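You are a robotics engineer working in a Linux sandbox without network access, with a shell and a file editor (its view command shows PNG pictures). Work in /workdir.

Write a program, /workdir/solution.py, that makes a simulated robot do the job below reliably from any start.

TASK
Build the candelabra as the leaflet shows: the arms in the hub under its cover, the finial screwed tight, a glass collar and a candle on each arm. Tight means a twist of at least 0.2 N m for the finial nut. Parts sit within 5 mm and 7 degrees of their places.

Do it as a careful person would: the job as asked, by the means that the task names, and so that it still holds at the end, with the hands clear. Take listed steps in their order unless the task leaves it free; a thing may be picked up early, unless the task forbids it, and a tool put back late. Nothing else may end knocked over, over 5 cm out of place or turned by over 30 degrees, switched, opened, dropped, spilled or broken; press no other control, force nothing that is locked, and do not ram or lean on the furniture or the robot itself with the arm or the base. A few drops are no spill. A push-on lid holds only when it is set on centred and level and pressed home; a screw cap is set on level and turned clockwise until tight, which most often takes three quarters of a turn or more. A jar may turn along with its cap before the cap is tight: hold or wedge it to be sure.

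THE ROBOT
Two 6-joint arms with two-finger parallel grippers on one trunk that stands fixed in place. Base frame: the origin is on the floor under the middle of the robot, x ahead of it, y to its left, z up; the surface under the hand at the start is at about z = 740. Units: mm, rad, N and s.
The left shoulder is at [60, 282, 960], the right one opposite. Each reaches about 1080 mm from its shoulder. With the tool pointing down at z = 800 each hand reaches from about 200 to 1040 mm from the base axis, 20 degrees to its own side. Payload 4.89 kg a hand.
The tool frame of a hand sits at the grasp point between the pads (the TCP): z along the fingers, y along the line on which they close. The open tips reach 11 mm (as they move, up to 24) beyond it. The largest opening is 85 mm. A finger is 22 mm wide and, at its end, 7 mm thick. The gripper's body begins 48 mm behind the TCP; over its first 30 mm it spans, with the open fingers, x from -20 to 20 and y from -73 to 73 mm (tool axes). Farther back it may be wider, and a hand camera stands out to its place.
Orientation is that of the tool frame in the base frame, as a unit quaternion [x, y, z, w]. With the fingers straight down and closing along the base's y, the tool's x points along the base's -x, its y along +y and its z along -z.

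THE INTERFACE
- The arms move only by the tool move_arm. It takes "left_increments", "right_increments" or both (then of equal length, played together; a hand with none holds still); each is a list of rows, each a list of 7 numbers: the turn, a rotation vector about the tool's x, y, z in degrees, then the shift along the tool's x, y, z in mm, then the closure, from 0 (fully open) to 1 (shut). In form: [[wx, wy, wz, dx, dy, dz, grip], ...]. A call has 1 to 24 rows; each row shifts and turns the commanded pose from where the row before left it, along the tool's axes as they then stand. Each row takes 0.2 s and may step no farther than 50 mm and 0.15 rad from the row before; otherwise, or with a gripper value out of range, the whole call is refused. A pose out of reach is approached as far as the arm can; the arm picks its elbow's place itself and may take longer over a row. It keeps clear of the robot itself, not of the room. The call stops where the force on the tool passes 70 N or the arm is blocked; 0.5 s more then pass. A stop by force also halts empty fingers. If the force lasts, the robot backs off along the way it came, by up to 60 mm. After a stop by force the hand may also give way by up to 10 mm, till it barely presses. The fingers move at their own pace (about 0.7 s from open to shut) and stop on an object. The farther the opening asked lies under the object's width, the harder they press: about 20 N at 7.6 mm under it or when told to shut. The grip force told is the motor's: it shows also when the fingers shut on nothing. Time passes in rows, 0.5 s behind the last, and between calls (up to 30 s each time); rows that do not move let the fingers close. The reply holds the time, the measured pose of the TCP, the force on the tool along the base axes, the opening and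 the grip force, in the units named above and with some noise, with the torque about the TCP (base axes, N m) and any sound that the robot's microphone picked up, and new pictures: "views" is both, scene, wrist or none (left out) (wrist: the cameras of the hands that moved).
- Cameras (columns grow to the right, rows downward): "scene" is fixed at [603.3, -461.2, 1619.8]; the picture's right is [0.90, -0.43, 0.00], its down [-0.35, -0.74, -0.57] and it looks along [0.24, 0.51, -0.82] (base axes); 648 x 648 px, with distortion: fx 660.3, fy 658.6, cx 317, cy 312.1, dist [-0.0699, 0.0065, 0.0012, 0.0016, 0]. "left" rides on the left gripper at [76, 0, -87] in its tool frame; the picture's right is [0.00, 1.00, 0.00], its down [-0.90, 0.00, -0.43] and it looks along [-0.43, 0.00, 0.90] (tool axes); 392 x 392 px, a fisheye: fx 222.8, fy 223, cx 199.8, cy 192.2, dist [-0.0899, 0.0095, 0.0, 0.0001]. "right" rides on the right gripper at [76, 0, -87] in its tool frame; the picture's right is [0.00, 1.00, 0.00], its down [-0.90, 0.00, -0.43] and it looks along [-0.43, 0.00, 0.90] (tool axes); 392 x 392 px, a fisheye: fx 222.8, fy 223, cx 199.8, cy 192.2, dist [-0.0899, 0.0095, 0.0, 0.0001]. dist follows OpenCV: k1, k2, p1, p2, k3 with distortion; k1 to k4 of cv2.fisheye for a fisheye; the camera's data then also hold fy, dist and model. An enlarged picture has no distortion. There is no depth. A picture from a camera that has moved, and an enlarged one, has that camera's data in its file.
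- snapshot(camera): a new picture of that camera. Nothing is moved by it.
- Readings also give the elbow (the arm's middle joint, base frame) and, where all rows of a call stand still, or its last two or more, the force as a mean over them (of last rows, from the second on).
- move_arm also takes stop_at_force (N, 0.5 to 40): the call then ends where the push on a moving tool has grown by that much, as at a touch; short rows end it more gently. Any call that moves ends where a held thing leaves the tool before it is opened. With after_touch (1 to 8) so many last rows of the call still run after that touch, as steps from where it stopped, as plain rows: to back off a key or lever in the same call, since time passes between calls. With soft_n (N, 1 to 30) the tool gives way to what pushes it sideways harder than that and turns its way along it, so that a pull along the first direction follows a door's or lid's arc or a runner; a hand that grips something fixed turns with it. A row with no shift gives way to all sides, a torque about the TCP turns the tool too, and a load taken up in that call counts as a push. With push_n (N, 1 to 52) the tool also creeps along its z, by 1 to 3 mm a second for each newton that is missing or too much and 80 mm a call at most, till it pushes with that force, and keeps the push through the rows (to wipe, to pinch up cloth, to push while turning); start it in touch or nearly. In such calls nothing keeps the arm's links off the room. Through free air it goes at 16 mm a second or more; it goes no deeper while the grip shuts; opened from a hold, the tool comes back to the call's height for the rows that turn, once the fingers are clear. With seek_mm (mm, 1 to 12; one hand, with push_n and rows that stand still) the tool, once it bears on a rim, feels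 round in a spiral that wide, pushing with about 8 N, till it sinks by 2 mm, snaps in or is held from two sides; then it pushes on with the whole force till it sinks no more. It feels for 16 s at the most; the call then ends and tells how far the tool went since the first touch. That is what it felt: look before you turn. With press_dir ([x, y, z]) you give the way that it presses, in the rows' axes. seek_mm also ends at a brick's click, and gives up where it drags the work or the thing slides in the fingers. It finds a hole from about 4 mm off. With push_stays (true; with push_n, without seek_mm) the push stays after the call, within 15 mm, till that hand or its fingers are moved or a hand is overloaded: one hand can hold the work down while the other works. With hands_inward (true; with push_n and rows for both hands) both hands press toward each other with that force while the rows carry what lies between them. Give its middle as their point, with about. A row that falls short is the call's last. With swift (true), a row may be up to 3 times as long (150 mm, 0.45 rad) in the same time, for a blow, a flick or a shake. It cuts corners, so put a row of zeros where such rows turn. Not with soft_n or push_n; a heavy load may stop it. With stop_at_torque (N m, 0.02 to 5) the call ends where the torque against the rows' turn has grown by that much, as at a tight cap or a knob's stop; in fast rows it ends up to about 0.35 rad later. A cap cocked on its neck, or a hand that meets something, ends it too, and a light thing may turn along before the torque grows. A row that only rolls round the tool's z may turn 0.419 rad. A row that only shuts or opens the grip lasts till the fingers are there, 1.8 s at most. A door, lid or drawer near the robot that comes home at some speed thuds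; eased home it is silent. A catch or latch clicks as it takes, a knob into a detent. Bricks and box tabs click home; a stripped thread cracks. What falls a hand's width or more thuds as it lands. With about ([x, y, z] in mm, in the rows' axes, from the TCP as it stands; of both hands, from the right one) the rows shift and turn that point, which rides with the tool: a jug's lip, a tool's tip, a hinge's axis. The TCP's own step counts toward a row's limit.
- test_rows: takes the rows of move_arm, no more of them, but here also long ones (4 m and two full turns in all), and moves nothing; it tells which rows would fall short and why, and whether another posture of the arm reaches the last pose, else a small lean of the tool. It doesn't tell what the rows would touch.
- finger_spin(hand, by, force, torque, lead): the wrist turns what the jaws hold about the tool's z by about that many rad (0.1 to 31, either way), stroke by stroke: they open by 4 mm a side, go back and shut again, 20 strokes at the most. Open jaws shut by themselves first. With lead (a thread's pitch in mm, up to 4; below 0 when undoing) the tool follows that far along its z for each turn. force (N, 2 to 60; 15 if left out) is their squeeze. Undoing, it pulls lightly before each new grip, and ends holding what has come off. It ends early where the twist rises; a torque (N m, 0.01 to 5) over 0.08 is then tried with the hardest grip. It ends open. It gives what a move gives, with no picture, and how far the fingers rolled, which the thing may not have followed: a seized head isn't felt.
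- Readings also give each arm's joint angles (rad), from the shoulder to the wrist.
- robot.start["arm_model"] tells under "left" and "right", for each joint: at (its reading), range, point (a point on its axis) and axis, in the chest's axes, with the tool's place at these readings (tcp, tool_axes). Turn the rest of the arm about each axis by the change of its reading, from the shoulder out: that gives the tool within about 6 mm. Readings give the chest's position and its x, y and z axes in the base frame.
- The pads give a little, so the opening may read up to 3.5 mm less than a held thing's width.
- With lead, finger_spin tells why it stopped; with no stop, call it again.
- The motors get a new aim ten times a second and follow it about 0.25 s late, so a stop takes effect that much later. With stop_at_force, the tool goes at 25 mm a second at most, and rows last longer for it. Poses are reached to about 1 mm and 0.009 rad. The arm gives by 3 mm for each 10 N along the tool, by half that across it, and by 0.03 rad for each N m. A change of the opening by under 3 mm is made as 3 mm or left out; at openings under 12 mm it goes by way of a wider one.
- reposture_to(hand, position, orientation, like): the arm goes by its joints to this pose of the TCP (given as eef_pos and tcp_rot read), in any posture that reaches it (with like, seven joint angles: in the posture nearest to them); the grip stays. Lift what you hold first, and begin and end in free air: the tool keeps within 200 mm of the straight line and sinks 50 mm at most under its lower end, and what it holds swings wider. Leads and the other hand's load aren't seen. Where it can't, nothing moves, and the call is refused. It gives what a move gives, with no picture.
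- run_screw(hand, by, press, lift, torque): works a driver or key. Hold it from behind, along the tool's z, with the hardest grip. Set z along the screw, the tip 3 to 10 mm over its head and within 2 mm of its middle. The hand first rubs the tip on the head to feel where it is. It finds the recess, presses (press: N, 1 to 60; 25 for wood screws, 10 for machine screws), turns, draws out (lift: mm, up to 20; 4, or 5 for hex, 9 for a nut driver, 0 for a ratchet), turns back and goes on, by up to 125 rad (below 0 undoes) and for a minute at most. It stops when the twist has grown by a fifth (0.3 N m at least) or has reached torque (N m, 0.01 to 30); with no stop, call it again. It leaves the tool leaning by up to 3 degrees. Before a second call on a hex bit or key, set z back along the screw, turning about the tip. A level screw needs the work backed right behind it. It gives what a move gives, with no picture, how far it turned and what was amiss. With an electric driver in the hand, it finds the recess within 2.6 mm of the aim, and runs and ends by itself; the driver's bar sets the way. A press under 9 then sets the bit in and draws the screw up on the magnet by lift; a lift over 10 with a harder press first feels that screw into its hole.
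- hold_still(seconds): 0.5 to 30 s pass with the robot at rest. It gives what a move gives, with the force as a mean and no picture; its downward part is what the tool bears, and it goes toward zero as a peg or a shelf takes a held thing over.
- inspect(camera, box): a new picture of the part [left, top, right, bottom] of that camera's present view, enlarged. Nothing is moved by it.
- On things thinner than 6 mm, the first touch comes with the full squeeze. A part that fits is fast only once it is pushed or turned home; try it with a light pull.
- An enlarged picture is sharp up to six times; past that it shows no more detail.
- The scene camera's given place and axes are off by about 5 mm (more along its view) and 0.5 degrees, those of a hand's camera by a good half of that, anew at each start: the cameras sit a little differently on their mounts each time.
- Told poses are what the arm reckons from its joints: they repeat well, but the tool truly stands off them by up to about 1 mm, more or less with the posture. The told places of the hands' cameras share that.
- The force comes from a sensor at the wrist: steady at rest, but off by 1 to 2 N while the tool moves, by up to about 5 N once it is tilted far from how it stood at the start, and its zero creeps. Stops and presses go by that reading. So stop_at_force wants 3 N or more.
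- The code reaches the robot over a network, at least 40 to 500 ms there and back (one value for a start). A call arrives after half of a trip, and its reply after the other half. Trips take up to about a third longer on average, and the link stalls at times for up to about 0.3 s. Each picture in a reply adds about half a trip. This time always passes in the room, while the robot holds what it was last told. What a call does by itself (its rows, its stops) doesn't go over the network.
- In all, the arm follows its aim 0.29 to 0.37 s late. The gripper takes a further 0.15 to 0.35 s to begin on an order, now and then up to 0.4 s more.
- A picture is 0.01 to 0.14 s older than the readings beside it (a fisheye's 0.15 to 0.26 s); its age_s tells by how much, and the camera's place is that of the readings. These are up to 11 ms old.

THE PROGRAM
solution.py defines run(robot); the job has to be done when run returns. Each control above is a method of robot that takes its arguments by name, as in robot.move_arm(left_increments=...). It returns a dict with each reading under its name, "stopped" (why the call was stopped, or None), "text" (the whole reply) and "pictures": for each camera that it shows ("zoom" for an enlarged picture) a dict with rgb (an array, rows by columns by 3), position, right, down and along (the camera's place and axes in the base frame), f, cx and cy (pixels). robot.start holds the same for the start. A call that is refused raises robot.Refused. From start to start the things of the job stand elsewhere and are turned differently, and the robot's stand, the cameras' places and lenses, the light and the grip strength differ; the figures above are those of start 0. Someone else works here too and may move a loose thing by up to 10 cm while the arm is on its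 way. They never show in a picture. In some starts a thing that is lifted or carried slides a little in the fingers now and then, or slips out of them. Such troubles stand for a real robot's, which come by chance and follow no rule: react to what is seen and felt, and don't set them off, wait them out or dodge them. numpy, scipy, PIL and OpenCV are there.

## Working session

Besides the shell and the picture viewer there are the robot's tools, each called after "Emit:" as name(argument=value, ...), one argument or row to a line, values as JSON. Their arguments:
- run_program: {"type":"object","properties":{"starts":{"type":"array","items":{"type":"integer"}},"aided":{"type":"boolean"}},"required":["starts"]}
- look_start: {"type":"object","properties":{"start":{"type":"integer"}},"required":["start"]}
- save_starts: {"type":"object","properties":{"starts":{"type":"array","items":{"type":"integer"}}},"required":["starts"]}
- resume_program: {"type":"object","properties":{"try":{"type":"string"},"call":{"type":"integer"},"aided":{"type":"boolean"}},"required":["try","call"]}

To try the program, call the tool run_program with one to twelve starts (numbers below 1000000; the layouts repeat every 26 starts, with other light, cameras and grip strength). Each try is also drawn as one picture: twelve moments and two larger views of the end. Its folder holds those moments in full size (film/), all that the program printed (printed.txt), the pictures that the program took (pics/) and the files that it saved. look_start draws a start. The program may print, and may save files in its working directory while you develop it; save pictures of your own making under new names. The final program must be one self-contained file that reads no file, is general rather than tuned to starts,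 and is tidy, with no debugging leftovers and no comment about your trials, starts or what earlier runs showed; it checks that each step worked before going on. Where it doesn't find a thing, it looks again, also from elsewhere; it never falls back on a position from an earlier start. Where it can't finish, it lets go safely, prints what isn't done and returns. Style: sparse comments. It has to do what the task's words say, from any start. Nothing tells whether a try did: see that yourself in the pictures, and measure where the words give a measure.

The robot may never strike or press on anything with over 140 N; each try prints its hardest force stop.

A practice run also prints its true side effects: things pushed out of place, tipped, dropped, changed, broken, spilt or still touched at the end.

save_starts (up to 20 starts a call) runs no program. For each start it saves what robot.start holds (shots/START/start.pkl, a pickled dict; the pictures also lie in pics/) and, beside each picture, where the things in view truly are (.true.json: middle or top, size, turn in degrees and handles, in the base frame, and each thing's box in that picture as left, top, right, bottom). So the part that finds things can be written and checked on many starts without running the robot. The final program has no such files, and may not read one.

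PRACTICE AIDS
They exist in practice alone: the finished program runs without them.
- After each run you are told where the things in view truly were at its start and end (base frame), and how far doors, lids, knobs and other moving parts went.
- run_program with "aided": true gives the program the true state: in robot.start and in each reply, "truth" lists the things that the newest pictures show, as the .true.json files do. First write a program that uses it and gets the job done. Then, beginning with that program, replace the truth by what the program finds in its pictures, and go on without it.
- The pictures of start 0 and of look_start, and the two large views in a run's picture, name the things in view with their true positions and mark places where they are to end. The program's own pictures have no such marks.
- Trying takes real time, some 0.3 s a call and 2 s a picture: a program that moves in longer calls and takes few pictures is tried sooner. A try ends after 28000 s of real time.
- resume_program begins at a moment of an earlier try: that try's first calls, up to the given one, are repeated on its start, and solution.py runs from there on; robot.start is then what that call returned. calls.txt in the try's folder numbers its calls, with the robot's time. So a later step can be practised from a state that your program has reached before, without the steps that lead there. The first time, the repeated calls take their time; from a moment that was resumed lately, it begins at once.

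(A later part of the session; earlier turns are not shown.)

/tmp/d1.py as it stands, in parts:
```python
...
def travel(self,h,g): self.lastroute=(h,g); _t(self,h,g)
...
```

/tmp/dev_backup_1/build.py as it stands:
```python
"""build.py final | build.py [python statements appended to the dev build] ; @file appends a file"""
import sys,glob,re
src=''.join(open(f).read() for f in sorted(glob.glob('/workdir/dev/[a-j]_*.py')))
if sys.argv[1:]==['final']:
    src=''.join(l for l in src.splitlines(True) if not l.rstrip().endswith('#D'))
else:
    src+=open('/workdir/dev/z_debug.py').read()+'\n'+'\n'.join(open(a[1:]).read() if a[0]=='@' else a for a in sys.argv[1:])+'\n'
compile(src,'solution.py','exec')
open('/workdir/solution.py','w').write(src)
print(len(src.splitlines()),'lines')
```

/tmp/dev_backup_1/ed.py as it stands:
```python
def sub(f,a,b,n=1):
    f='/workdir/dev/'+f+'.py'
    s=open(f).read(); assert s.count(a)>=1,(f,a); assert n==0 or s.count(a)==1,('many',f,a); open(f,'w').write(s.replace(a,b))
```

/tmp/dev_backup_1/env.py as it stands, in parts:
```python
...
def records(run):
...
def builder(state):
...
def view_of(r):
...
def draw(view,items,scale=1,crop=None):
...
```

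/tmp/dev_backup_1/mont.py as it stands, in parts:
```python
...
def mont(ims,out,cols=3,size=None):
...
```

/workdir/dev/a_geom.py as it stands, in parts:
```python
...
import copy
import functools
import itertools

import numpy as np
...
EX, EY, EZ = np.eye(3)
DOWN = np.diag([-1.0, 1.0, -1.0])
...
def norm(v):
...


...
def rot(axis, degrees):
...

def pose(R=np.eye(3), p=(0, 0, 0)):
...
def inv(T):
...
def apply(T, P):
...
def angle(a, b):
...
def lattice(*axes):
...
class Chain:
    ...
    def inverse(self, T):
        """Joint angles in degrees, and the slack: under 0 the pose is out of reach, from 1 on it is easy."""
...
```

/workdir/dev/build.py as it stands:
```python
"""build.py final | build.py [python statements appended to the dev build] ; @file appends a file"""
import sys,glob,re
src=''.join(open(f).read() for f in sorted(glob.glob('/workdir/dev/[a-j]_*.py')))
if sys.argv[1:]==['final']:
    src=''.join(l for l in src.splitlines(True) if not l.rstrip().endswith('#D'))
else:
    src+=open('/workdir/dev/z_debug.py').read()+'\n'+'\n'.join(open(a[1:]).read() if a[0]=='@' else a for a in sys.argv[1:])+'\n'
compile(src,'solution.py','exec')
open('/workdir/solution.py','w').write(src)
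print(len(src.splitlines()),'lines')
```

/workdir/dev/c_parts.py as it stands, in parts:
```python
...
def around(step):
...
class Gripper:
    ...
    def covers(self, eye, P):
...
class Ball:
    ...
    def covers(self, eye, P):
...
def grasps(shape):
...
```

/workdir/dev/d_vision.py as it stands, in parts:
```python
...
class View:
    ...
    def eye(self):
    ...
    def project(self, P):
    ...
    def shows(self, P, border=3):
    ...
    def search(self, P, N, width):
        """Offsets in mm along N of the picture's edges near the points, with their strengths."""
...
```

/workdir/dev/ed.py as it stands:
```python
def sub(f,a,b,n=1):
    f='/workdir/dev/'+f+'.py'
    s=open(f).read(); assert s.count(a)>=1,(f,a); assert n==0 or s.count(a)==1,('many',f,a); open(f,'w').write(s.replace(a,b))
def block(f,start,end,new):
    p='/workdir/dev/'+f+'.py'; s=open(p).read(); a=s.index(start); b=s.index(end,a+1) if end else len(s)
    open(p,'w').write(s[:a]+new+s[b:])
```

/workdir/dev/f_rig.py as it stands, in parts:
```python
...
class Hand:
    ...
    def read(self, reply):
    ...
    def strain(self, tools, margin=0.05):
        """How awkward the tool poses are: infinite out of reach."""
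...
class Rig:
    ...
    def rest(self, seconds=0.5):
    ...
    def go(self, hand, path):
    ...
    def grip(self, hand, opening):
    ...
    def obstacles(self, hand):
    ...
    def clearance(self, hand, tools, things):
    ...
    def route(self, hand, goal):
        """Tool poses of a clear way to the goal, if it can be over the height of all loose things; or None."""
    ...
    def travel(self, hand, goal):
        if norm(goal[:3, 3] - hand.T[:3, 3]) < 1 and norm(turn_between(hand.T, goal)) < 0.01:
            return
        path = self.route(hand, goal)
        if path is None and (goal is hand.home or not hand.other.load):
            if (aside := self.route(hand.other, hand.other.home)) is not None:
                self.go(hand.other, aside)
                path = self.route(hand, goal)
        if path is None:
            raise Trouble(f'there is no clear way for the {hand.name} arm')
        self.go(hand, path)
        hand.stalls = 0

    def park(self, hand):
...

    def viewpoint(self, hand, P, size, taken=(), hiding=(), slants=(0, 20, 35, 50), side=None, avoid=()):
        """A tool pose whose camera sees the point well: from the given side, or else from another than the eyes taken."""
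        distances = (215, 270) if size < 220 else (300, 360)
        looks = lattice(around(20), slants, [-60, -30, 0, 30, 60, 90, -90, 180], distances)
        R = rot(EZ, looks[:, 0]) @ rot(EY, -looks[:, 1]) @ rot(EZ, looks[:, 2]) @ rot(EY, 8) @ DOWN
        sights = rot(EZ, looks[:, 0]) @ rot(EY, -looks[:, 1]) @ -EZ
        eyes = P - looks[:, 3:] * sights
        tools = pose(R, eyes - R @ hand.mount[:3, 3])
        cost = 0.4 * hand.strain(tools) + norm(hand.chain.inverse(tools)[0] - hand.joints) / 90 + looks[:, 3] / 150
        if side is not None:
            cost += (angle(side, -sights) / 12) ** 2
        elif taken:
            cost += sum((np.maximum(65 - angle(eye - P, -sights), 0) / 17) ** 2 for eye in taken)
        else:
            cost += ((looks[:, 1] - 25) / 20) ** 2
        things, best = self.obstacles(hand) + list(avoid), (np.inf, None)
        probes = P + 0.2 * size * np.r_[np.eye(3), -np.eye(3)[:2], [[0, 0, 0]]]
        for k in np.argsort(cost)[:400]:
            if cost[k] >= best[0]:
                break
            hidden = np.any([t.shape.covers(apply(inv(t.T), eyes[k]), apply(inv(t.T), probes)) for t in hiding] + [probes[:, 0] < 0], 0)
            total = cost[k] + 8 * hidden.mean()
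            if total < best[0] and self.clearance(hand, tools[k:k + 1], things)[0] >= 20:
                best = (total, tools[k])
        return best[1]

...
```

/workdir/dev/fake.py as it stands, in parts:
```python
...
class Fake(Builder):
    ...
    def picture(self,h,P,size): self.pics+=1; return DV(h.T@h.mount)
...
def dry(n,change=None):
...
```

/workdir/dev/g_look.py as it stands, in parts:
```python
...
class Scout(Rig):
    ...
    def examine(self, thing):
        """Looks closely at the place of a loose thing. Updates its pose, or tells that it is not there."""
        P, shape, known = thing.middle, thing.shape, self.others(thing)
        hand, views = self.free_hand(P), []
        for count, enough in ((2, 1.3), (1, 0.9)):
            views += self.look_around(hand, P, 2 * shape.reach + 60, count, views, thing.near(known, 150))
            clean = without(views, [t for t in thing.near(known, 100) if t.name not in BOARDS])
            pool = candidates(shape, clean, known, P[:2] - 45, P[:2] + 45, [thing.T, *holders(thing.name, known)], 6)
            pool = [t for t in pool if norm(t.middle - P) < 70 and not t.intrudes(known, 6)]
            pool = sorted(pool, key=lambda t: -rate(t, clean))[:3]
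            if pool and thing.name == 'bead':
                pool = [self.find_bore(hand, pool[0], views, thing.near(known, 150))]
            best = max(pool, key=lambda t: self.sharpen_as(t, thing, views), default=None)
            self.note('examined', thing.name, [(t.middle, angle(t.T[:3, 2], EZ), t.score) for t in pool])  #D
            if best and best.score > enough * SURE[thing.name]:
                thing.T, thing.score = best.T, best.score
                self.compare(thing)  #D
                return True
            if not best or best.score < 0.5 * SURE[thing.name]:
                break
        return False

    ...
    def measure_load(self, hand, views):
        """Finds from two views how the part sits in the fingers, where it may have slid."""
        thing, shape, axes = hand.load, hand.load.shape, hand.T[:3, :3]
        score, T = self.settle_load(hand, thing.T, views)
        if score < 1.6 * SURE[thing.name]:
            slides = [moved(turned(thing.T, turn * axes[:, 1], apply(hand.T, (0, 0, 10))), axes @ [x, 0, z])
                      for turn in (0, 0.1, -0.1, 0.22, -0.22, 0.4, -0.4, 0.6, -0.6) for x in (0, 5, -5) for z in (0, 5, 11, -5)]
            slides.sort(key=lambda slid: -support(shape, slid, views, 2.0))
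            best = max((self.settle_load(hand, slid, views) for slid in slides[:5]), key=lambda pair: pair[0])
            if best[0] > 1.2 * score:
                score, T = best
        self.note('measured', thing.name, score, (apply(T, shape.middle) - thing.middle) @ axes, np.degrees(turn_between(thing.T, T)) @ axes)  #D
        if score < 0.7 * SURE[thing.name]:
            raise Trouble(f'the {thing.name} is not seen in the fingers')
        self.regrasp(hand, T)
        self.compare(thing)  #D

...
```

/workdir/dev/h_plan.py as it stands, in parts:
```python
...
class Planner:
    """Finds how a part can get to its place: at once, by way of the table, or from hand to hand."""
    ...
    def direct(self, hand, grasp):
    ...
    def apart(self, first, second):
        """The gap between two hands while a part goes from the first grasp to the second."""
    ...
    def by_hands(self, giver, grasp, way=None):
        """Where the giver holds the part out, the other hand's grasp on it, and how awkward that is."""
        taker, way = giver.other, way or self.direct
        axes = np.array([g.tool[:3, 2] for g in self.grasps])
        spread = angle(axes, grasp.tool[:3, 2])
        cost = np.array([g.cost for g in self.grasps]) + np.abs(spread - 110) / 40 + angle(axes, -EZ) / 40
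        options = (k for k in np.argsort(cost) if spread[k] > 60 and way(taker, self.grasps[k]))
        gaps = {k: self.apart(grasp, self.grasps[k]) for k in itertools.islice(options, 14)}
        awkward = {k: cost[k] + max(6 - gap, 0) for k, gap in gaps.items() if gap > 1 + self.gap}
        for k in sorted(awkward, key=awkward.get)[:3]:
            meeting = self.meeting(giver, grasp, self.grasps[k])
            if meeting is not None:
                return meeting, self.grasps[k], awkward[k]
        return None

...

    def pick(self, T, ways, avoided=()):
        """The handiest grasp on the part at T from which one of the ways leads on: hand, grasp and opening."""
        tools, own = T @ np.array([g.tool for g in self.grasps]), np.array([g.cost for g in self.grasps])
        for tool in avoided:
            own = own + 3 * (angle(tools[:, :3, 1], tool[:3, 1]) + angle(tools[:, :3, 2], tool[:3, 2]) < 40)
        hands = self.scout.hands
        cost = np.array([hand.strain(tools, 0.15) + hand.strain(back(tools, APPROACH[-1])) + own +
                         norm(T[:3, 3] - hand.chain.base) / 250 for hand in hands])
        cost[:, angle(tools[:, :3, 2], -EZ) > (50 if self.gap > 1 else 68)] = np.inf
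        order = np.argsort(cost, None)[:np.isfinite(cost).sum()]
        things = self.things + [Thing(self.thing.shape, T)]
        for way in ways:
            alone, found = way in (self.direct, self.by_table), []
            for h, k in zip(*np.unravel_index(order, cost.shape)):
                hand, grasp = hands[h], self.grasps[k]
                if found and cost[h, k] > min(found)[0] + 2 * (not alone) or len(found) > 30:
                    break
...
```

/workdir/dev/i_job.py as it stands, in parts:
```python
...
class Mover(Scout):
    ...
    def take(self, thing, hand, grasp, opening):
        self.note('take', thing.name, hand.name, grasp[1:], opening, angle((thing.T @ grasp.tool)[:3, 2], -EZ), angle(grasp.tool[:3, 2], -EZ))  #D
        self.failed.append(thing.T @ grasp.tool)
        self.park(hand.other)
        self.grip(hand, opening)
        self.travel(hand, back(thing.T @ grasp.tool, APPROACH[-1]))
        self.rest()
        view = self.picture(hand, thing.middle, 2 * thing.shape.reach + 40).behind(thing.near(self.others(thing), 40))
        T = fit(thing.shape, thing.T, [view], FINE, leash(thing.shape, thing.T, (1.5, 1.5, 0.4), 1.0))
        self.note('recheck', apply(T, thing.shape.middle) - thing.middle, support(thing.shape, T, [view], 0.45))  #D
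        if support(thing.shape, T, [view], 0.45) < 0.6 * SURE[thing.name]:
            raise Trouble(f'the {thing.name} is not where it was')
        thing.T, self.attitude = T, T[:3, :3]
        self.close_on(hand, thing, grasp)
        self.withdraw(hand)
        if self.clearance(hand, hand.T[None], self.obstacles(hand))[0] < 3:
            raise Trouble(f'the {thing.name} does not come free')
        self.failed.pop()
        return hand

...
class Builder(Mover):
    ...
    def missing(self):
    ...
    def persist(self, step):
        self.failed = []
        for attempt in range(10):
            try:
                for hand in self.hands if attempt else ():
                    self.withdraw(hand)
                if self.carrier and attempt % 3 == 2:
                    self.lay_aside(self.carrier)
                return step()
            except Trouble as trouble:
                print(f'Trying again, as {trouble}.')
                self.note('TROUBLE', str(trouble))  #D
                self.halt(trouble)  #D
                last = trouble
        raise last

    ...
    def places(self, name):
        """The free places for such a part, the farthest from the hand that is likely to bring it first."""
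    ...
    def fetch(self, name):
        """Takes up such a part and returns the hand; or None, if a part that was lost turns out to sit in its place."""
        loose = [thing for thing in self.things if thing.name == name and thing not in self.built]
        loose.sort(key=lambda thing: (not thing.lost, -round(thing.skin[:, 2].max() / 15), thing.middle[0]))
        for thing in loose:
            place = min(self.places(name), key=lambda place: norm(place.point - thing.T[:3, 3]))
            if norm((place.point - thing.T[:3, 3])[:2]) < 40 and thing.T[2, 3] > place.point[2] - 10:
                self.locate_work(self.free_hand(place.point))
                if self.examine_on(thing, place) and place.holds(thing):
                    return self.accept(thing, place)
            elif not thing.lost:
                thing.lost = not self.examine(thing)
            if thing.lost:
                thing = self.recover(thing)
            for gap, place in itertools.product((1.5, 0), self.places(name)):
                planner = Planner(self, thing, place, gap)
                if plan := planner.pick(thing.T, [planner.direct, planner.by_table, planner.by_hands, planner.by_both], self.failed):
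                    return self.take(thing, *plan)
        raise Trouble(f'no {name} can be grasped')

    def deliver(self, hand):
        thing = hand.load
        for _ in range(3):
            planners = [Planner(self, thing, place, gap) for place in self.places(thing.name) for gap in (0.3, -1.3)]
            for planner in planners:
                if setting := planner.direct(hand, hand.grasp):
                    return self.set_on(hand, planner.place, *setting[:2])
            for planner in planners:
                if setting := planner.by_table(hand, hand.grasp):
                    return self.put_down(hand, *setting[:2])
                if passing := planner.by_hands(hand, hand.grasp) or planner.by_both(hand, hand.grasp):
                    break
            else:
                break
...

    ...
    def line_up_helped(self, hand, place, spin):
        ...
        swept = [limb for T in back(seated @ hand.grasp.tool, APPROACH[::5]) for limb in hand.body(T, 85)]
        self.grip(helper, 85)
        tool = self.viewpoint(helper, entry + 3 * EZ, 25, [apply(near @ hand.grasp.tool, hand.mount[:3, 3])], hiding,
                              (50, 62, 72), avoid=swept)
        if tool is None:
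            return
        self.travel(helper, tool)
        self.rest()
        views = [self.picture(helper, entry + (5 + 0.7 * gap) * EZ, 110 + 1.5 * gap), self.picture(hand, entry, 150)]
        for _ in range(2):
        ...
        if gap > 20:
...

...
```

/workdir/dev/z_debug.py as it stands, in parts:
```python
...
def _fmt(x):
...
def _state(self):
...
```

```bash
cd /workdir; cat > /tmp/e2.py <<'E'
exec(open('/workdir/dev/ed.py').read())
sub('a_geom',"import functools\n","import functools\nimport heapq\n")
block('f_rig',"    def viewpoint(",None,'''    def aim(self, hand, P, size, taken=(), hiding=(), slants=(0, 20, 35, 50), side=None, avoid=()):
        """Brings the camera to where it sees the point well, from the given side or another than those of the eyes taken."""
        distances = (215, 270) if size < 220 else (300, 360)
        looks = lattice(around(20), slants, [-60, -30, 0, 30, 60, 90, -90, 180], distances)
        R = rot(EZ, looks[:, 0]) @ rot(EY, -looks[:, 1]) @ rot(EZ, looks[:, 2]) @ rot(EY, 8) @ DOWN
        sights = rot(EZ, looks[:, 0]) @ rot(EY, -looks[:, 1]) @ -EZ
        eyes = P - looks[:, 3:] * sights
        tools = pose(R, eyes - R @ hand.mount[:3, 3])
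        q = hand.chain.inverse(tools)[0]
        cost = 0.4 * hand.strain(tools) + norm(q - hand.joints) / 90 + looks[:, 3] / 150
        if side is not None:
            cost += (angle(side, -sights) / 12) ** 2
        elif taken:
            cost += sum((np.maximum(65 - angle(eye - P, -sights), 0) / 17) ** 2 for eye in taken)
        else:
            cost += ((looks[:, 1] - 25) / 20) ** 2
        things, blocked = self.obstacles(hand) + list(avoid), []
        probes = P + 0.2 * size * np.r_[np.eye(3), -np.eye(3)[:2], [[0, 0, 0]]]
        queue = [(cost[k], k, False) for k in np.argsort(cost)[:400] if np.isfinite(cost[k])]
        self.grip(hand, 85)
        while queue and len(blocked) < 5:
            total, k, weighed = heapq.heappop(queue)
            if not weighed:
                hidden = [t.shape.covers(apply(inv(t.T), eyes[k]), apply(inv(t.T), probes)) for t in hiding]
                heapq.heappush(queue, (total + 8 * np.mean(np.any(hidden, 0)), k, True))
            elif all(norm(q[k] - q[j]) > 45 for j in blocked) and self.clearance(hand, tools[k, None], things)[0] >= 20:
                if (path := self.route(hand, tools[k])) is not None:
                    self.go(hand, path)
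                    self.rest()
                    return True
                blocked.append(k)
        return False

    def look_around(self, hand, P, size, count, taken=(), hiding=(), **wishes):
        views = []
        if not hand.other.load:
            self.park(hand.other)
        while len(views) < count and self.aim(hand, P, size, [view.eye for view in [*taken, *views]], hiding, **wishes):
            views.append(self.picture(hand, P, size))
        return views
''')
sub('f_rig',"""        self.go(hand, path)
        hand.stalls = 0
""","""        self.go(hand, path)
""")
sub('i_job',"""        self.grip(helper, 85)
        tool = self.viewpoint(helper, entry + 3 * EZ, 25, [apply(near @ hand.grasp.tool, hand.mount[:3, 3])], hiding,
                              (50, 62, 72), avoid=swept)
        if tool is None:
            return
        self.travel(helper, tool)
        self.rest()
""","""        eye = apply(near @ hand.grasp.tool, hand.mount[:3, 3])
        if not self.aim(helper, entry + 3 * EZ, 25, [eye], hiding, (50, 62, 72), avoid=swept):
            return
""")
sub('i_job',"        self.failed.pop()\n","")
sub('i_job',"""        self.failed = []
        for attempt""","""        self.tried = []
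        for hand in self.hands:
            hand.stalls = 0
        for attempt""")
sub('i_job',"self.failed","self.tried",0)
sub('z_debug',"self.failed","self.tried",0)
E
python3 /tmp/e2.py && (python3 dev/fake.py 2,5,0 > /tmp/f1.txt &  python3 dev/fake.py 8,12,6,9 > /tmp/f2.txt; wait; cat /tmp/f1.txt /tmp/f2.txt)
```

```text
2 ok 14 47s calls 394 pics 130 sim 697 foot:l PUT_DOWN bead:l HAND_OVER hub:l arm:l arm:l HAND_OVER arm:l HAND_OVER cover:r finial:r PUT_DOWN finial:l collar:l collar:r collar:r candle:r candle:r candle:r
5 ok 14 42s calls 413 pics 139 sim 764 foot:r PUT_DOWN bead:l HAND_OVER hub:l arm:l HAND_OVER arm:l HAND_OVER arm:l HAND_OVER cover:r finial:r HAND_OVER collar:r collar:r collar:r candle:r candle:r candle:r
0 ok 14 26s calls 373 pics 125 sim 670 foot:l PUT_DOWN bead:l hub:l arm:l arm:l HAND_OVER arm:l HAND_OVER cover:r finial:r HAND_OVER collar:l collar:r collar:r candle:r candle:r candle:r
Trying again, as the finial cannot be brought to its place in this grasp.
Trying again, as the finial cannot be brought to its place in this grasp.
8 ok 14 65s calls 407 pics 133 sim 729 foot:l PUT_DOWN bead:l hub:l arm:l arm:l HAND_OVER arm:l HAND_OVER cover:r finial:l PUT_DOWN !!the finial cannot be brought to its place in this grasp finial:l PUT_DOWN !!the finial cannot be brought to its place in this grasp finial:r HAND_OVER collar:r collar:r collar:r candle:r candle:r candle:r
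12 ok 14 28s calls 388 pics 135 sim 697 foot:l PUT_DOWN bead:l hub:l arm:l arm:l HAND_OVER arm:l HAND_OVER cover:r finial:r HAND_OVER collar:r collar:r collar:r candle:r candle:r candle:r
6 ok 14 31s calls 361 pics 122 sim 672 foot:l PUT_DOWN bead:l hub:l arm:l arm:l arm:l cover:l finial:r PUT_DOWN finial:l collar:l collar:r collar:r candle:l candle:r candle:l
9 ok 14 29s calls 371 pics 124 sim 675 foot:l PUT_DOWN bead:l hub:l arm:l arm:l arm:l HAND_OVER cover:r finial:r PUT_DOWN finial:l collar:l collar:r collar:r candle:l candle:r candle:r
```

```bash
cd /workdir; python3 - <<'E'
exec(open('/workdir/dev/ed.py').read())
sub('i_job',"for place in self.places(thing.name) for gap in (0.3, -1.3)]","for place in self.places(thing.name) for gap in (1.5, 0, -1.3)]")
E
cat > /tmp/d2.py <<'E'
__name__='x'
exec(open('/workdir/dev/fake.py').read())
_n=Fake.note
def note(self,*a):
    if a[0] in('take','hand over','put down') and self.missing()[0]=='finial': print(*[_fmt(x) for x in a])
    _n(self,*a)
Fake.note=note
def cp(self,*a,**k):
    if len(self.built)>=8: raise SystemExit
Fake.checkpoint=cp
for n in map(int,sys.argv[1].split(',')): dry(n)
E
python3 /tmp/d2.py 8,2 & python3 /tmp/d2.py 6,9,11 > /tmp/o2; wait; cat /tmp/o2
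```

```text
take finial left (27, 0.60, (3, 270)) 53 15.00 90.00
put down finial [875.71 9.53 753.80]
Trying again, as the finial cannot be brought to its place in this grasp.
take finial left (27, 0.60, (3, 90)) 53 15.00 90.00
put down finial [875.71 9.53 753.80]
Trying again, as the finial cannot be brought to its place in this grasp.
take finial right (27, 0.60, (3, 75)) 53 21.09 75.00
hand over right [820.00 -90.51 861.82] (27, 0.00, (6, 0))
8 HALT 8 48s calls 275 pics 87 sim 488 foot:l PUT_DOWN bead:l hub:l arm:l arm:l HAND_OVER arm:l HAND_OVER cover:r finial:l PUT_DOWN !!the finial cannot be brought to its place in this grasp finial:l PUT_DOWN !!the finial cannot be brought to its place in this grasp finial:r HAND_OVER
take finial right (27, 0.60, (3, 330)) 53 61.01 30.00
put down finial [657.00 -25.00 740.00]
take finial left (27, 0.00, (6, 0)) 53 0.00 0.00
2 HALT 8 34s calls 266 pics 86 sim 474 foot:l PUT_DOWN bead:l HAND_OVER hub:l arm:l arm:l HAND_OVER arm:l HAND_OVER cover:r finial:r PUT_DOWN finial:l
take finial right (27, 0.60, (3, 330)) 45 59.59 30.00
put down finial [657.00 25.00 740.00]
take finial left (27, 0.00, (6, 0)) 53 0.00 0.00
6 HALT 8 21s calls 225 pics 78 sim 405 foot:l PUT_DOWN bead:l hub:l arm:l arm:l arm:l cover:l finial:r PUT_DOWN finial:l
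take finial right (27, 0.60, (3, 330)) 53 60.58 30.00
put down finial [832.00 25.00 740.00]
take finial left (27, 0.00, (6, 0)) 53 0.00 0.00
9 HALT 8 29s calls 240 pics 82 sim 433 foot:l PUT_DOWN bead:l hub:l arm:l arm:l arm:l HAND_OVER cover:r finial:r PUT_DOWN finial:l
take finial right (27, 0.60, (3, 330)) 53 59.51 30.00
put down finial [657.00 -50.00 740.00]
take finial left (27, 0.00, (6, 0)) 53 0.00 0.00
11 HALT 8 26s calls 230 pics 82 sim 409 foot:l PUT_DOWN bead:l hub:l arm:l arm:l arm:l cover:r finial:r PUT_DOWN finial:l
```

```bash
cd /workdir; cat > /tmp/d3.py <<'E'
__name__='x'
exec(open('/workdir/dev/fake.py').read())
def cp(self,*a,**k):
    if len(self.built)>=7 and not a: self.first=None; pickle.dump(_state(self),open(f'/tmp/fin{N}.pkl','wb')); raise SystemExit
Fake.checkpoint=cp
for N in map(int,sys.argv[1].split(',')): dry(N)
E
python3 /tmp/d3.py 0,1,2,3,4,5,6 >/dev/null & python3 /tmp/d3.py 7,8,9,10,11,12 > /dev/null; wait
python3 - <<'E'
exec(open('/workdir/dev/env.py').read())
for n in (8,2):
    b=builder(pickle.load(open(f'/tmp/fin{n}.pkl','rb')))
    f=[t for t in b.things if t.name=='finial'][0]; print(n,f.middle,f.T[:3,2])
    for gap in (1.5,0):
        p=Planner(b,f,b.places('finial')[0],gap)
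        print(gap,[(h.name,[g.kind for g in p.grasps[::24] if p.direct(h,g)]) for h in b.hands])
        for way in (p.by_table,p.by_hands,p.by_both):
            t=time.time(); r=p.pick(f.T,[way]); print(way.__name__,r and (r[0].name,r[1].kind,angle((f.T@r[1].tool)[:3,2],-EZ)),round(time.time()-t,1))
        top=[g for g in p.grasps if g.kind==(6,0)]
        for kind in [(6,90),(3,90),(3,105),(6,105),(3,270),(3,120),(6,120),(3,75)]:
            g=[g for g in p.grasps if g.kind==kind]
            if g and gap: print(kind,np.round(sorted([p.apart(g[0],t) for t in top])[-4:],1))
E
```

```text
8 [ 718.  -198.   761.8] [-0.98 -0.21  0.  ]
1.5 [('left', [(6, np.int64(0)), (3, np.int64(0))]), ('right', [(6, np.int64(0)), (3, np.int64(0))])]
by_table None 2.6
by_hands ('left', (3, np.int64(270)), np.float64(14.99999999999997)) 3.3
by_both ('left', (3, np.int64(270)), np.float64(14.99999999999997)) 7.0
(6, 90) [-2.9 -2.9  2.5  2.5]
(3, 90) [-2.9 -2.9  2.5  2.5]
(3, 105) [-2.9 -2.9  2.5  2.5]
(6, 105) [-2.9 -2.9  2.5  2.5]
(3, 270) [-2.9 -2.9  2.5  2.5]
(3, 120) [-2.9 -2.9  2.5  2.5]
(6, 120) [-2.9 -2.9  2.5  2.5]
(3, 75) [-3.2 -2.9  2.5  2.5]
0 [('left', [(6, np.int64(0)), (3, np.int64(0))]), ('right', [(6, np.int64(0)), (3, np.int64(0))])]
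by_table ('left', (3, np.int64(330)), np.float64(59.99999999999996)) 4.4
by_hands ('right', (6, np.int64(105)), np.float64(15.000000000000018)) 1.7
by_both ('right', (6, np.int64(105)), np.float64(15.000000000000018)) 1.7
2 [ 697.37 -273.83  761.17] [-0.61  0.79 -0.02]
1.5 [('left', [(6, np.int64(0)), (3, np.int64(0))]), ('right', [(6, np.int64(0)), (3, np.int64(0))])]
by_table None 3.6
by_hands None 3.4
by_both None 4.2
(6, 90) [-2.9 -2.9  2.5  2.5]
(3, 90) [-2.9 -2.9  2.5  2.5]
(3, 105) [-2.9 -2.9  2.5  2.5]
(6, 105) [-2.9 -2.9  2.5  2.5]
(3, 270) [-2.9 -2.9  2.5  2.5]
(3, 120) [-2.9 -2.9  2.5  2.5]
(6, 120) [-2.9 -2.9  2.5  2.5]
(3, 75) [-3.2 -2.9  2.5  2.5]
0 [('left', [(6, np.int64(0)), (3, np.int64(0))]), ('right', [(6, np.int64(0)), (3, np.int64(0))])]
by_table ('right', (3, np.int64(330)), np.float64(61.00891712225387)) 4.6
by_hands ('right', (6, np.int64(105)), np.float64(13.99110470870006)) 1.4
by_both ('right', (6, np.int64(105)), np.float64(13.99110470870006)) 1.4
```

```bash
cd /workdir; python3 - <<'E'
exec(open('/workdir/dev/ed.py').read())
sub('h_plan',"""        axes = np.array([g.tool[:3, 2] for g in self.grasps])
        spread = angle(axes, grasp.tool[:3, 2])
        cost = np.array([g.cost for g in self.grasps]) + np.abs(spread - 110) / 40 + angle(axes, -EZ) / 40
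""","""        _, jaws, axes = np.transpose([g.tool[:3, :3] for g in self.grasps], (2, 0, 1))
        spread, alike = angle(axes, grasp.tool[:3, 2]), np.abs(jaws @ grasp.tool[:3, 1])
        cost = np.array([g.cost for g in self.grasps]) + np.abs(spread - 110) / 40 + angle(axes, -EZ) / 40 + 0.4 * alike
""")
sub('h_plan',"itertools.islice(options, 14)","itertools.islice(options, 18)")
sub('h_plan',"if gap > 1 + self.gap}","if gap > 0.6 + self.gap}")
sub('h_plan',"def pick(self, T, ways, avoided=()):","def pick(self, T, ways, avoided=(), lean=50):")
sub('h_plan',"> (50 if self.gap > 1 else 68)]","> lean]")
sub('i_job',"for gap, place in itertools.product((1.5, 0), self.places(name)):","for (gap, lean), place in itertools.product(((1.5, 50), (0, 50), (0, 68)), self.places(name)):")
sub('i_job',"""                if plan := planner.pick(thing.T, [planner.direct, planner.by_table, planner.by_hands, planner.by_both], self.tried):
""","""                ways = planner.direct, planner.by_table, planner.by_hands, planner.by_both
                if plan := planner.pick(thing.T, ways, self.tried, lean):
""")
E
(python3 dev/fake.py 0,1,2,3,4,5,6 > /tmp/f1.txt &  python3 dev/fake.py 7,8,9,10,11,12 > /tmp/f2.txt; wait; cat /tmp/f1.txt /tmp/f2.txt | sed 's/foot:. PUT_DOWN//; s/HAND_OVER/H/g; s/collar:/co:/g; s/candle:/ca:/g')
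```

```text
0 ok 14 16s calls 373 pics 127 sim 665  bead:l hub:l arm:l arm:l H arm:l H cover:r finial:r H co:l co:r co:r ca:r ca:r ca:r
1 ok 14 19s calls 374 pics 133 sim 657  bead:l hub:l arm:l arm:l arm:l H cover:r finial:r H co:r co:r co:r ca:l ca:r ca:r
2 ok 14 26s calls 386 pics 127 sim 686  bead:l H hub:l arm:l arm:l H arm:l H cover:r finial:r H co:l co:r co:r ca:r ca:r ca:r
3 ok 14 15s calls 376 pics 125 sim 683  bead:l hub:l arm:l arm:l H arm:l H cover:l finial:r H co:l co:l co:r ca:r ca:r ca:r
4 ok 14 22s calls 399 pics 139 sim 716  bead:l hub:l arm:l H arm:l H arm:l H cover:r finial:r H co:l co:r co:r ca:r ca:r ca:r
5 ok 14 34s calls 400 pics 131 sim 732  bead:l H hub:l arm:l H arm:l H arm:l H cover:r finial:r H co:r co:r co:r ca:r ca:r ca:r
6 ok 14 15s calls 347 pics 119 sim 640  bead:l hub:l arm:l arm:l arm:l cover:l finial:r H co:l co:r co:r ca:l ca:r ca:l
7 ok 14 14s calls 346 pics 123 sim 596  bead:l hub:l arm:l arm:l arm:l cover:r finial:r H co:r co:r co:r ca:r ca:r ca:r
8 ok 14 28s calls 385 pics 135 sim 695  bead:l hub:l arm:l arm:l H arm:l H cover:r finial:r H co:r co:r co:r ca:r ca:r ca:r
9 ok 14 18s calls 363 pics 123 sim 659  bead:l hub:l arm:l arm:l arm:l H cover:r finial:r H co:l co:r co:r ca:l ca:r ca:r
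10 ok 14 26s calls 358 pics 123 sim 629  bead:l hub:l arm:l arm:l arm:l H cover:r finial:r H co:r co:r co:r ca:r ca:r ca:r
11 ok 14 20s calls 365 pics 133 sim 646  bead:l hub:l arm:l arm:l arm:l cover:r finial:r H co:l co:r co:r ca:r ca:r ca:r
12 ok 14 21s calls 374 pics 127 sim 674  bead:l hub:l arm:l arm:l H arm:l H cover:r finial:r H co:r co:r co:r ca:r ca:r ca:r
```

```bash
cd /workdir; python3 dev/build.py "MAX_TROUBLES=7"
```

```text
2130 lines
```

Emit:
run_program(
  starts=[3,4,5],
  aided=true,
)

```text
start 3: the program ran to its end; ended at 1413 s after 658 calls; force stops 0; side effects: none; picture: runs/022_start3/film.png
truly, at the start (base frame, mm): candelabra foot middle [881.0, 223.0, 821.0], turned -162.0 degrees; glass bead middle [654.0, 409.0, 764.0], turned -73.0 degrees; hub cover middle [702.0, -6.0, 759.0], turned -130.0 degrees; arm hub middle [852.0, 380.0, 766.0], turned 29.0 degrees; candelabra arm middle [688.0, 624.0, 756.0], turned -138.0 degrees; glass collar middle [713.0, -176.0, 758.0], turned -8.0 degrees; short candle middle [892.0, 7.0, 795.0], turned -94.0 degrees; candelabra arm middle [828.0, 552.0, 783.0], turned 47.0 degrees; glass collar middle [827.0, -57.0, 758.0], turned -23.0 degrees; short candle middle [887.0, -68.0, 795.0], turned -94.0 degrees; candelabra arm middle [891.0, 505.0, 761.0], turned -38.0 degrees; glass collar middle [797.0, -147.0, 758.0], turned -94.0 degrees; short candle middle [882.0, -143.0, 795.0], turned -94.0 degrees; finial nut middle [848.0, 48.0, 761.0], turned 28.0 degrees; parts board middle [802.0, -63.0, 752.0], turned -94.0 degrees
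truly, at the end (base frame, mm): candelabra foot middle [684.0, 200.0, 821.0], turned -146.0 degrees; glass bead middle [685.0, 200.0, 803.0], turned -30.0 degrees; hub cover middle [685.0, 200.0, 878.0], turned -116.0 degrees; arm hub middle [685.0, 200.0, 847.0], turned 15.0 degrees; candelabra arm middle [668.0, 264.0, 861.0], turned 104.0 degrees; glass collar middle [660.0, 298.0, 874.0], turned 8.0 degrees; short candle middle [613.0, 129.0, 917.0], turned -80.0 degrees; candelabra arm middle [749.0, 183.0, 861.0], turned -15.0 degrees; glass collar middle [614.0, 130.0, 874.0], turned -9.0 degrees; short candle middle [659.0, 298.0, 917.0], turned -20.0 degrees; candelabra arm middle [638.0, 154.0, 861.0], turned -135.0 degrees; glass collar middle [781.0, 174.0, 874.0], turned -64.0 degrees; short candle middle [782.0, 174.0, 917.0], turned -123.0 degrees; finial nut middle [684.0, 200.0, 910.0], turned -83.0 degrees; parts board middle [828.0, 517.0, 754.0], turned -99.0 degrees
Trying again, as the left arm did not get there: None.
BUILT 14 1068s

start 4: the program ran to its end; ended at 1197 s after 560 calls; force stops 0; side effects: none; picture: runs/022_start4/film.png
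truly, at the start (base frame, mm): candelabra foot middle [832.0, 142.0, 821.0], turned -40.0 degrees; glass bead middle [721.0, 303.0, 771.0], turned 17.0 degrees; hub cover middle [678.0, -96.0, 759.0], turned 124.0 degrees; arm hub middle [918.0, 343.0, 769.0], turned -43.0 degrees; candelabra arm middle [684.0, 540.0, 762.0], turned -103.0 degrees; glass collar middle [785.0, -26.0, 758.0], turned 20.0 degrees; short candle middle [877.0, -62.0, 795.0], turned -84.0 degrees; candelabra arm middle [857.0, 442.0, 769.0], turned -113.0 degrees; glass collar middle [810.0, -158.0, 758.0], turned 0.0 degrees; short candle middle [884.0, -136.0, 795.0], turned -84.0 degrees; candelabra arm middle [979.0, 459.0, 753.0], turned 122.0 degrees; glass collar middle [786.0, -255.0, 758.0], turned -158.0 degrees; short candle middle [891.0, -211.0, 795.0], turned -84.0 degrees; finial nut middle [957.0, -271.0, 753.0], turned 58.0 degrees; parts board middle [801.0, 402.0, 754.0], turned -89.0 degrees; parts board middle [799.0, -145.0, 752.0], turned -84.0 degrees
truly, at the end (base frame, mm): candelabra foot middle [686.0, 130.0, 821.0], turned -54.0 degrees; glass bead middle [686.0, 131.0, 803.0], turned 3.0 degrees; hub cover middle [686.0, 131.0, 878.0], turned 135.0 degrees; arm hub middle [686.0, 130.0, 847.0], turned -56.0 degrees; candelabra arm middle [741.0, 167.0, 861.0], turned 34.0 degrees; glass collar middle [769.0, 186.0, 874.0], turned 40.0 degrees; short candle middle [770.0, 186.0, 917.0], turned -55.0 degrees; candelabra arm middle [627.0, 159.0, 861.0], turned 154.0 degrees; glass collar middle [693.0, 31.0, 874.0], turned 19.0 degrees; short candle middle [595.0, 175.0, 917.0], turned -41.0 degrees; candelabra arm middle [691.0, 64.0, 861.0], turned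 -86.0 degrees; glass collar middle [596.0, 174.0, 874.0], turned -124.0 degrees; short candle middle [694.0, 30.0, 917.0], turned -66.0 degrees; finial nut middle [686.0, 130.0, 910.0], turned -66.0 degrees; parts board middle [801.0, 402.0, 754.0], turned -89.0 degrees
BUILT 14 944s

start 5: the program ran to its end; ended at 1452 s after 601 calls; force stops 0; side effects: none; picture: runs/022_start5/film.png
truly, at the start (base frame, mm): candelabra foot middle [848.0, -100.0, 821.0], turned 140.0 degrees; glass bead middle [665.0, 108.0, 763.0], turned -25.0 degrees; hub cover middle [656.0, -390.0, 755.0], turned -40.0 degrees; arm hub middle [660.0, 322.0, 761.0], turned 180.0 degrees; candelabra arm middle [1001.0, 269.0, 753.0], turned -120.0 degrees; glass collar middle [808.0, -246.0, 758.0], turned -172.0 degrees; short candle middle [891.0, -271.0, 795.0], turned -92.0 degrees; candelabra arm middle [810.0, 301.0, 770.0], turned -128.0 degrees; glass collar middle [804.0, -343.0, 758.0], turned -92.0 degrees; short candle middle [889.0, -346.0, 795.0], turned -92.0 degrees; candelabra arm middle [793.0, 196.0, 761.0], turned -100.0 degrees; glass collar middle [781.0, -436.0, 758.0], turned 30.0 degrees; short candle middle [886.0, -421.0, 795.0], turned -92.0 degrees; finial nut middle [956.0, -245.0, 753.0], turned -113.0 degrees; parts board middle [827.0, 226.0, 754.0], turned -91.0 degrees; parts board middle [804.0, -343.0, 752.0], turned -92.0 degrees
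truly, at the end (base frame, mm): candelabra foot middle [690.0, -90.0, 821.0], turned 156.0 degrees; glass bead middle [690.0, -90.0, 803.0], turned -40.0 degrees; hub cover middle [690.0, -90.0, 878.0], turned -9.0 degrees; arm hub middle [690.0, -89.0, 847.0], turned 151.0 degrees; candelabra arm middle [658.0, -147.0, 861.0], turned -119.0 degrees; glass collar middle [642.0, -176.0, 874.0], turned -172.0 degrees; short candle middle [641.0, -178.0, 917.0], turned -76.0 degrees; candelabra arm middle [656.0, -33.0, 861.0], turned 121.0 degrees; glass collar middle [639.0, -3.0, 874.0], turned -58.0 degrees; short candle middle [638.0, -2.0, 917.0], turned -63.0 degrees; candelabra arm middle [756.0, -89.0, 861.0], turned 1.0 degrees; glass collar middle [790.0, -88.0, 874.0], turned 60.0 degrees; short candle middle [791.0, -88.0, 917.0], turned -61.0 degrees; finial nut middle [690.0, -90.0, 910.0], turned 165.0 degrees; parts board middle [804.0, -343.0, 752.0], turned -92.0 degrees
Trying again, as the fingers did not close well on the collar.
BUILT 14 1096s
```

```bash
cd /workdir
cat > dev/digest.py <<'E'
"""digest.py RUN : the odd things in a dev run's log"""
import sys,re,glob,numpy as np
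for d in sorted(glob.glob(f'/workdir/runs/{sys.argv[1]}*')):
    print('==',d.split('/')[-1]); L=open(d+'/log.txt').read().splitlines(); stats={}
    for i,l in enumerate(L):
        w=l.split(); k=w[2]; odd=False
        vs=[np.array(v.split(),float) for v in re.findall(r'\[([^\]]*)\]',l)]
        if k in('TROUBLE','sought','spin'): odd=True
        if k=='truth':
            t=re.search(r'tilt (\S+) (\S+)',l); odd=np.linalg.norm(vs[1][:2])>2.2 or abs(vs[1][2])>2.5 or abs(float(t[1])-float(t[2]))>3.5
            if odd: l+='  <- '+' '.join(L[i-1].split()[2:4])
        if k=='lowered': odd=float(w[3])>2 and not 6<float(w[3])<9
        if k=='load': odd=w[4]=='False'
        if k=='measured': odd=np.linalg.norm(vs[0])>4 or np.linalg.norm(vs[1])>5; stats.setdefault('m'+w[3],[]).append(float(w[4]))
        if k=='confirm': stats.setdefault('c'+w[3],[]).append(float(w[-1])); odd=np.linalg.norm(vs[0])>1.6
        if k=='recheck': odd=float(w[-1])<0.25 or np.linalg.norm(vs[0])>2
        if k=='review': odd=np.linalg.norm(vs[0])>2.5 or float(w[-1])<0.27
        if k=='tracked': odd=float(w[-1])<0.24 or np.linalg.norm(vs[0])>2.5
        if k=='examined' and not(i+1<len(L) and 'truth' in L[i+1]): odd=True; l=' '.join(w[:4])+' '+' '.join(re.findall(r', ([\d.]+)\)',l))
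        if odd: print(re.sub(r'(\d\.\d)\d(?=[ \]].*\])',r'\1',l)[:160])
    print({k:min(v) for k,v in stats.items()})
E
python3 dev/digest.py 022
```

```text
== 022_start3
52 148s examined finial 0.07 0.09 0.07
58 157s examined finial 0.07 0.06 0.06
64 167s examined finial 0.08 0.07 0.10
67 171s examined finial 0.06 0.07 0.00
74 180s examined finial 0.08 0.09 0.05
81 189s examined finial 0.00 0.15 0.12
  84   194s    truth finial at [832.3 614.9 753.8] err [-15.6 566.9 -7.13] tilt 103.63 90 yaw -98.87 28.00  <- examined finial
 133   243s lowered 120.4 [0.0 0.1 -1.7] [-0.1 0.1 0.00]
 164   279s confirm hub [-0.1 0.6 1.5] [-0.1 -0.1 -0.03] 0.54
 195   317s confirm arm [1.3 -1.2 0.9] [-0.0 0.9 -0.56] 0.41
320 478s examined finial 0.10 0.10 0.05
323 483s examined finial 0.10 0.10 0.06
338 500s examined finial 0.05 0.08 0.11
341 504s examined finial 0.10 0.08 0.07
347 511s examined finial 0.08 0.07 0.12
350 515s examined finial 0.08 0.13 0.10
356 522s examined finial 0.13 0.08 0.08
359 527s examined finial 0.10 0.07 0.08
365 533s examined finial 0.16 0.07 0.10
368 537s examined finial 0.10 0.09 0.08
374 544s examined finial 0.08 0.09 0.10
377 548s examined finial 0.08 0.07 0.07
 451   686s spin 4.1 None [685.4 199.9 920.60] 40.50
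 453   746s spin 1.0 None [684.9 199.6 918.80] 39.90
 455   777s spin 0.5 the twist at the wrist rose to the torque asked for [684.6 199.8 918.20] 39.30
 504   842s recheck [0.8 -1.8 0.38] 0.64
 542   899s confirm collar [-1.1 -0.2 2.0] [2.7 -8.2 0.43] 0.32
 560   920s load candle False 0.2 0.4 [-0.3 0.0 -0.20]
 596   974s load candle False 0.3 0.4 [-0.5 0.1 -0.31]
 619  1013s TROUBLE the left arm did not get there: None
{'cbead': 0.51, 'chub': 0.54, 'marm': 0.33, 'carm': 0.25, 'ccover': 0.57, 'mfinial': 0.43, 'cfinial': 0.38, 'ccollar': 0.32, 'mcandle': 0.34, 'ccandle': 0.35}
== 022_start4
64 162s examined arm 0.09 0.05 0.05
 124   241s lowered 108.0 [0.4 -1.3 -3.4] [-0.0 0.1 -0.06]
 212   350s recheck [-0.5 0.1 0.18] 0.23
 285   449s lowered 26.0 [-0.8 -0.6 0.6] [0.1 -0.1 -0.01]
 286   451s lowered 26.0 [-0.7 -0.7 0.7] [0.1 -0.1 -0.01]
 287   457s sought [0.4 -0.6 -0.1 1.00] stopped in row 3 (right hand): it sank and bears again, or is held from two sides; the commanded pose is now the measure
 359   590s spin 4.7 None [685.7 130.7 921.10] 40.30
 361   646s spin 1.6 None [685.6 130.7 919.00] 40.10
 363   685s spin 0.4 the twist at the wrist rose to the torque asked for [685.9 130.3 916.10] 39.10
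 374   694s tracked arm True [2.8 -0.9 -0.1] [0.2 -0.2 2.40] 0.30
 467   814s load candle False 0.2 0.3 [-0.6 0.0 -0.41]
 535   910s load candle False 0.2 0.3 [0.2 0.3 0.16]
{'cbead': 0.5, 'chub': 0.52, 'marm': 0.29, 'carm': 0.27, 'ccover': 0.51, 'mfinial': 0.48, 'cfinial': 0.39, 'ccollar': 0.41, 'mcandle': 0.41, 'ccandle': 0.35}
== 022_start5
59 155s examined arm 0.21 0.21 0.06
  62   160s    truth arm at [809.6 301.2 764.5] err [-0.3 0.2 -5.43] tilt 89.74 90 yaw -127.58 -128.00  <- examined arm
68 174s examined finial 0.09 0.00 0.09
74 181s examined finial 0.03 0.07 0.07
 129   243s lowered 108.4 [-1.5 0.4 -1.5] [0.0 0.0 0.03]
213 363s examined arm 0.17 0.17 0.08
 216   370s    truth arm at [809.3 301.4 766.9] err [-0.6 0.4 -3.03] tilt 89.72 90 yaw -127.04 -128.00  <- examined arm
 221   379s recheck [1.6 1.7 0.33] 0.15
 231   399s measured arm 0.3 [1.4 -1.7 -3.5] [-5.1 -0.7 -1.47]
 231   399s    truth arm at [722.3 160.1 883.8] err [2.3 -0.8 0.89] tilt 60.56 61 yaw -32.61 -33.00  <- measured arm
 297   504s lowered 25.2 [0.3 -0.4 0.4] [0.0 0.0 0.02]
 372   657s spin 4.3 None [689.3 -89.8 922.50] 41.20
 374   711s spin 1.2 None [690.0 -89.9 919.40] 41.20
 376   758s spin 0.2 the twist at the wrist rose to the torque asked for [690.0 -89.9 916.80] 40.50
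 425   821s TROUBLE the fingers did not close well on the collar
434 831s examined collar 0.04 0.05 0.05
 466   879s confirm collar [0.0 0.3 2.0] [-0.0 -6.4 0.19] 0.32
 509   941s load candle False 0.2 0.3 [-0.0 0.9 0.00]
 544   994s load candle False 0.1 0.3 [-0.2 0.0 -0.13]
 549  1021s    truth candle at [639.9 -0.0 1009.0] err [1.9 -1.0 1.02] tilt 2.71 3 yaw -59.17 -63.00  <- measured candle
 600  1094s review candle [-0.4 1.0 2.27] 0.40
{'cbead': 0.45, 'chub': 0.56, 'marm': 0.27, 'carm': 0.34, 'ccover': 0.52, 'mfinial': 0.41, 'cfinial': 0.33, 'ccollar': 0.32, 'mcandle': 0.39, 'ccandle': 0.16}
```

```bash
cd /workdir; grep "found finial\|truth finial" runs/022_start3/log.txt | cut -c1-120 | head -20;  grep "found finial" runs/022_start5/log.txt | cut -c1-120 | head; awk '$1>=616 && $1<=621' runs/022_start3/trace.txt | cut -c1-330; python3 - <<'E'
exec(open('/workdir/dev/env.py').read())
R=records('022_start3'); b=builder(R[sorted(k for k in R if k>84)[0]]['state'])
f=[t for t in b.things if t.name=='finial'][0]
real=[t for t in builder(R[sorted(k for k in R if k>405)[0]]['state']).things if t.name=='finial'][0]
real=[t for t in builder(R[[k for k in R if any(t[0]=='finial' and t[1][1,3]<100 for t in R[k]['state']['things'])][0]]['state']).things if t.name=='finial'][0]
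ims=[]
for k in [k for k in R if 4<k<34 and k not in (18,19)]:
    v=view_of(R[k])
    if v.shows(real.skin).mean()>0.3: ims.append(draw(v,[(real.shape,real.T)],1,0)[0:0] if 0 else cv2.getRectSubPix(v.rgb[...,::-1].copy(),(130,130),tuple(v.project(real.middle)[0])))
for k in [k for k in R if 77<=k<=84]: ims.append(draw(view_of(R[k]),[(f.shape,f.T)]))
mont(ims,'/workdir/m1.png',4,280)
E
```

```text
  46   140s found finial [835.58 42.51 770.28] 0.13
  52   149s found finial [694.31 626.09 760.04] 0.11
  58   158s found finial [911.72 508.45 742.78] 0.10
  67   173s found finial [672.21 -142.84 749.45] 0.08
  74   182s found finial [832.53 603.60 757.47] 0.08
  84   194s    truth finial at [832.35 614.99 753.87] err [-15.65 566.99 -7.13] tilt 103.63 90 yaw -98.87 28.00
 332   493s found finial [917.98 597.22 759.75] 0.12
 341   505s found finial [837.67 616.40 757.43] 0.11
 350   516s found finial [913.92 624.38 767.58] 0.09
 359   527s found finial [734.12 633.65 756.63] 0.06
 368   538s found finial [773.46 662.45 767.25] 0.07
 407   577s found finial [847.26 50.71 762.91] 0.23
 413   584s    truth finial at [846.92 49.97 761.97] err [-0.08 -0.03 0.97] tilt 89.12 90 yaw 118.92 119.00
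 429   609s    truth finial at [719.95 -80.30 879.58] err [0.95 -0.30 0.58] tilt 40.10 40 yaw -150.46 -74.00
 445   629s    truth finial at [685.55 199.83 918.22] err [1.55 -0.17 0.22] tilt 0.01 0 yaw -135.00 -56.00
 459   780s    truth finial at [685.38 200.27 910.26] err [1.38 0.27 0.26] tilt 0.01 0 yaw 45.00 -83.00
  62   166s found finial [814.28 292.79 761.27] 0.18
  68   174s found finial [966.89 260.08 757.41] 0.15
  74   183s found finial [954.69 -245.37 755.73] 0.14
616 t=1330.2 hold_still {'seconds': 0.5}   
617 t=1330.2 inspect {'camera': 'left'}   
618 t=1333.5 move_arm {'left_increments': 11} [795.9, -72.8, 866.1] [1.0, -2.9, -0.9] [0.18, 0.0, 0.26] 85.2  left hand out of reach, approached as far as the arm can: row 10 (row 10: the arm would meet the robot's body; short by 3.0 mm and 0.0 rad) | left joints allow a turn about the tool's z of: [1.047, -4.887]
619 t=1335.2 hold_still {'seconds': 1.0}   
620 t=1337.8 move_arm {'left_increments': 8} [817.0, -54.4, 880.2] [0.7, -2.1, 0.9] [0.14, 0.16, 0.07] 85.2  left joints allow a turn about the tool's z of: [1.047, -4.887]
621 t=1339.0 hold_still {'seconds': 0.5}   Traceback (most recent call last):
  File "<stdin>", line 4, in <module>
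IndexError: list index out of range
```

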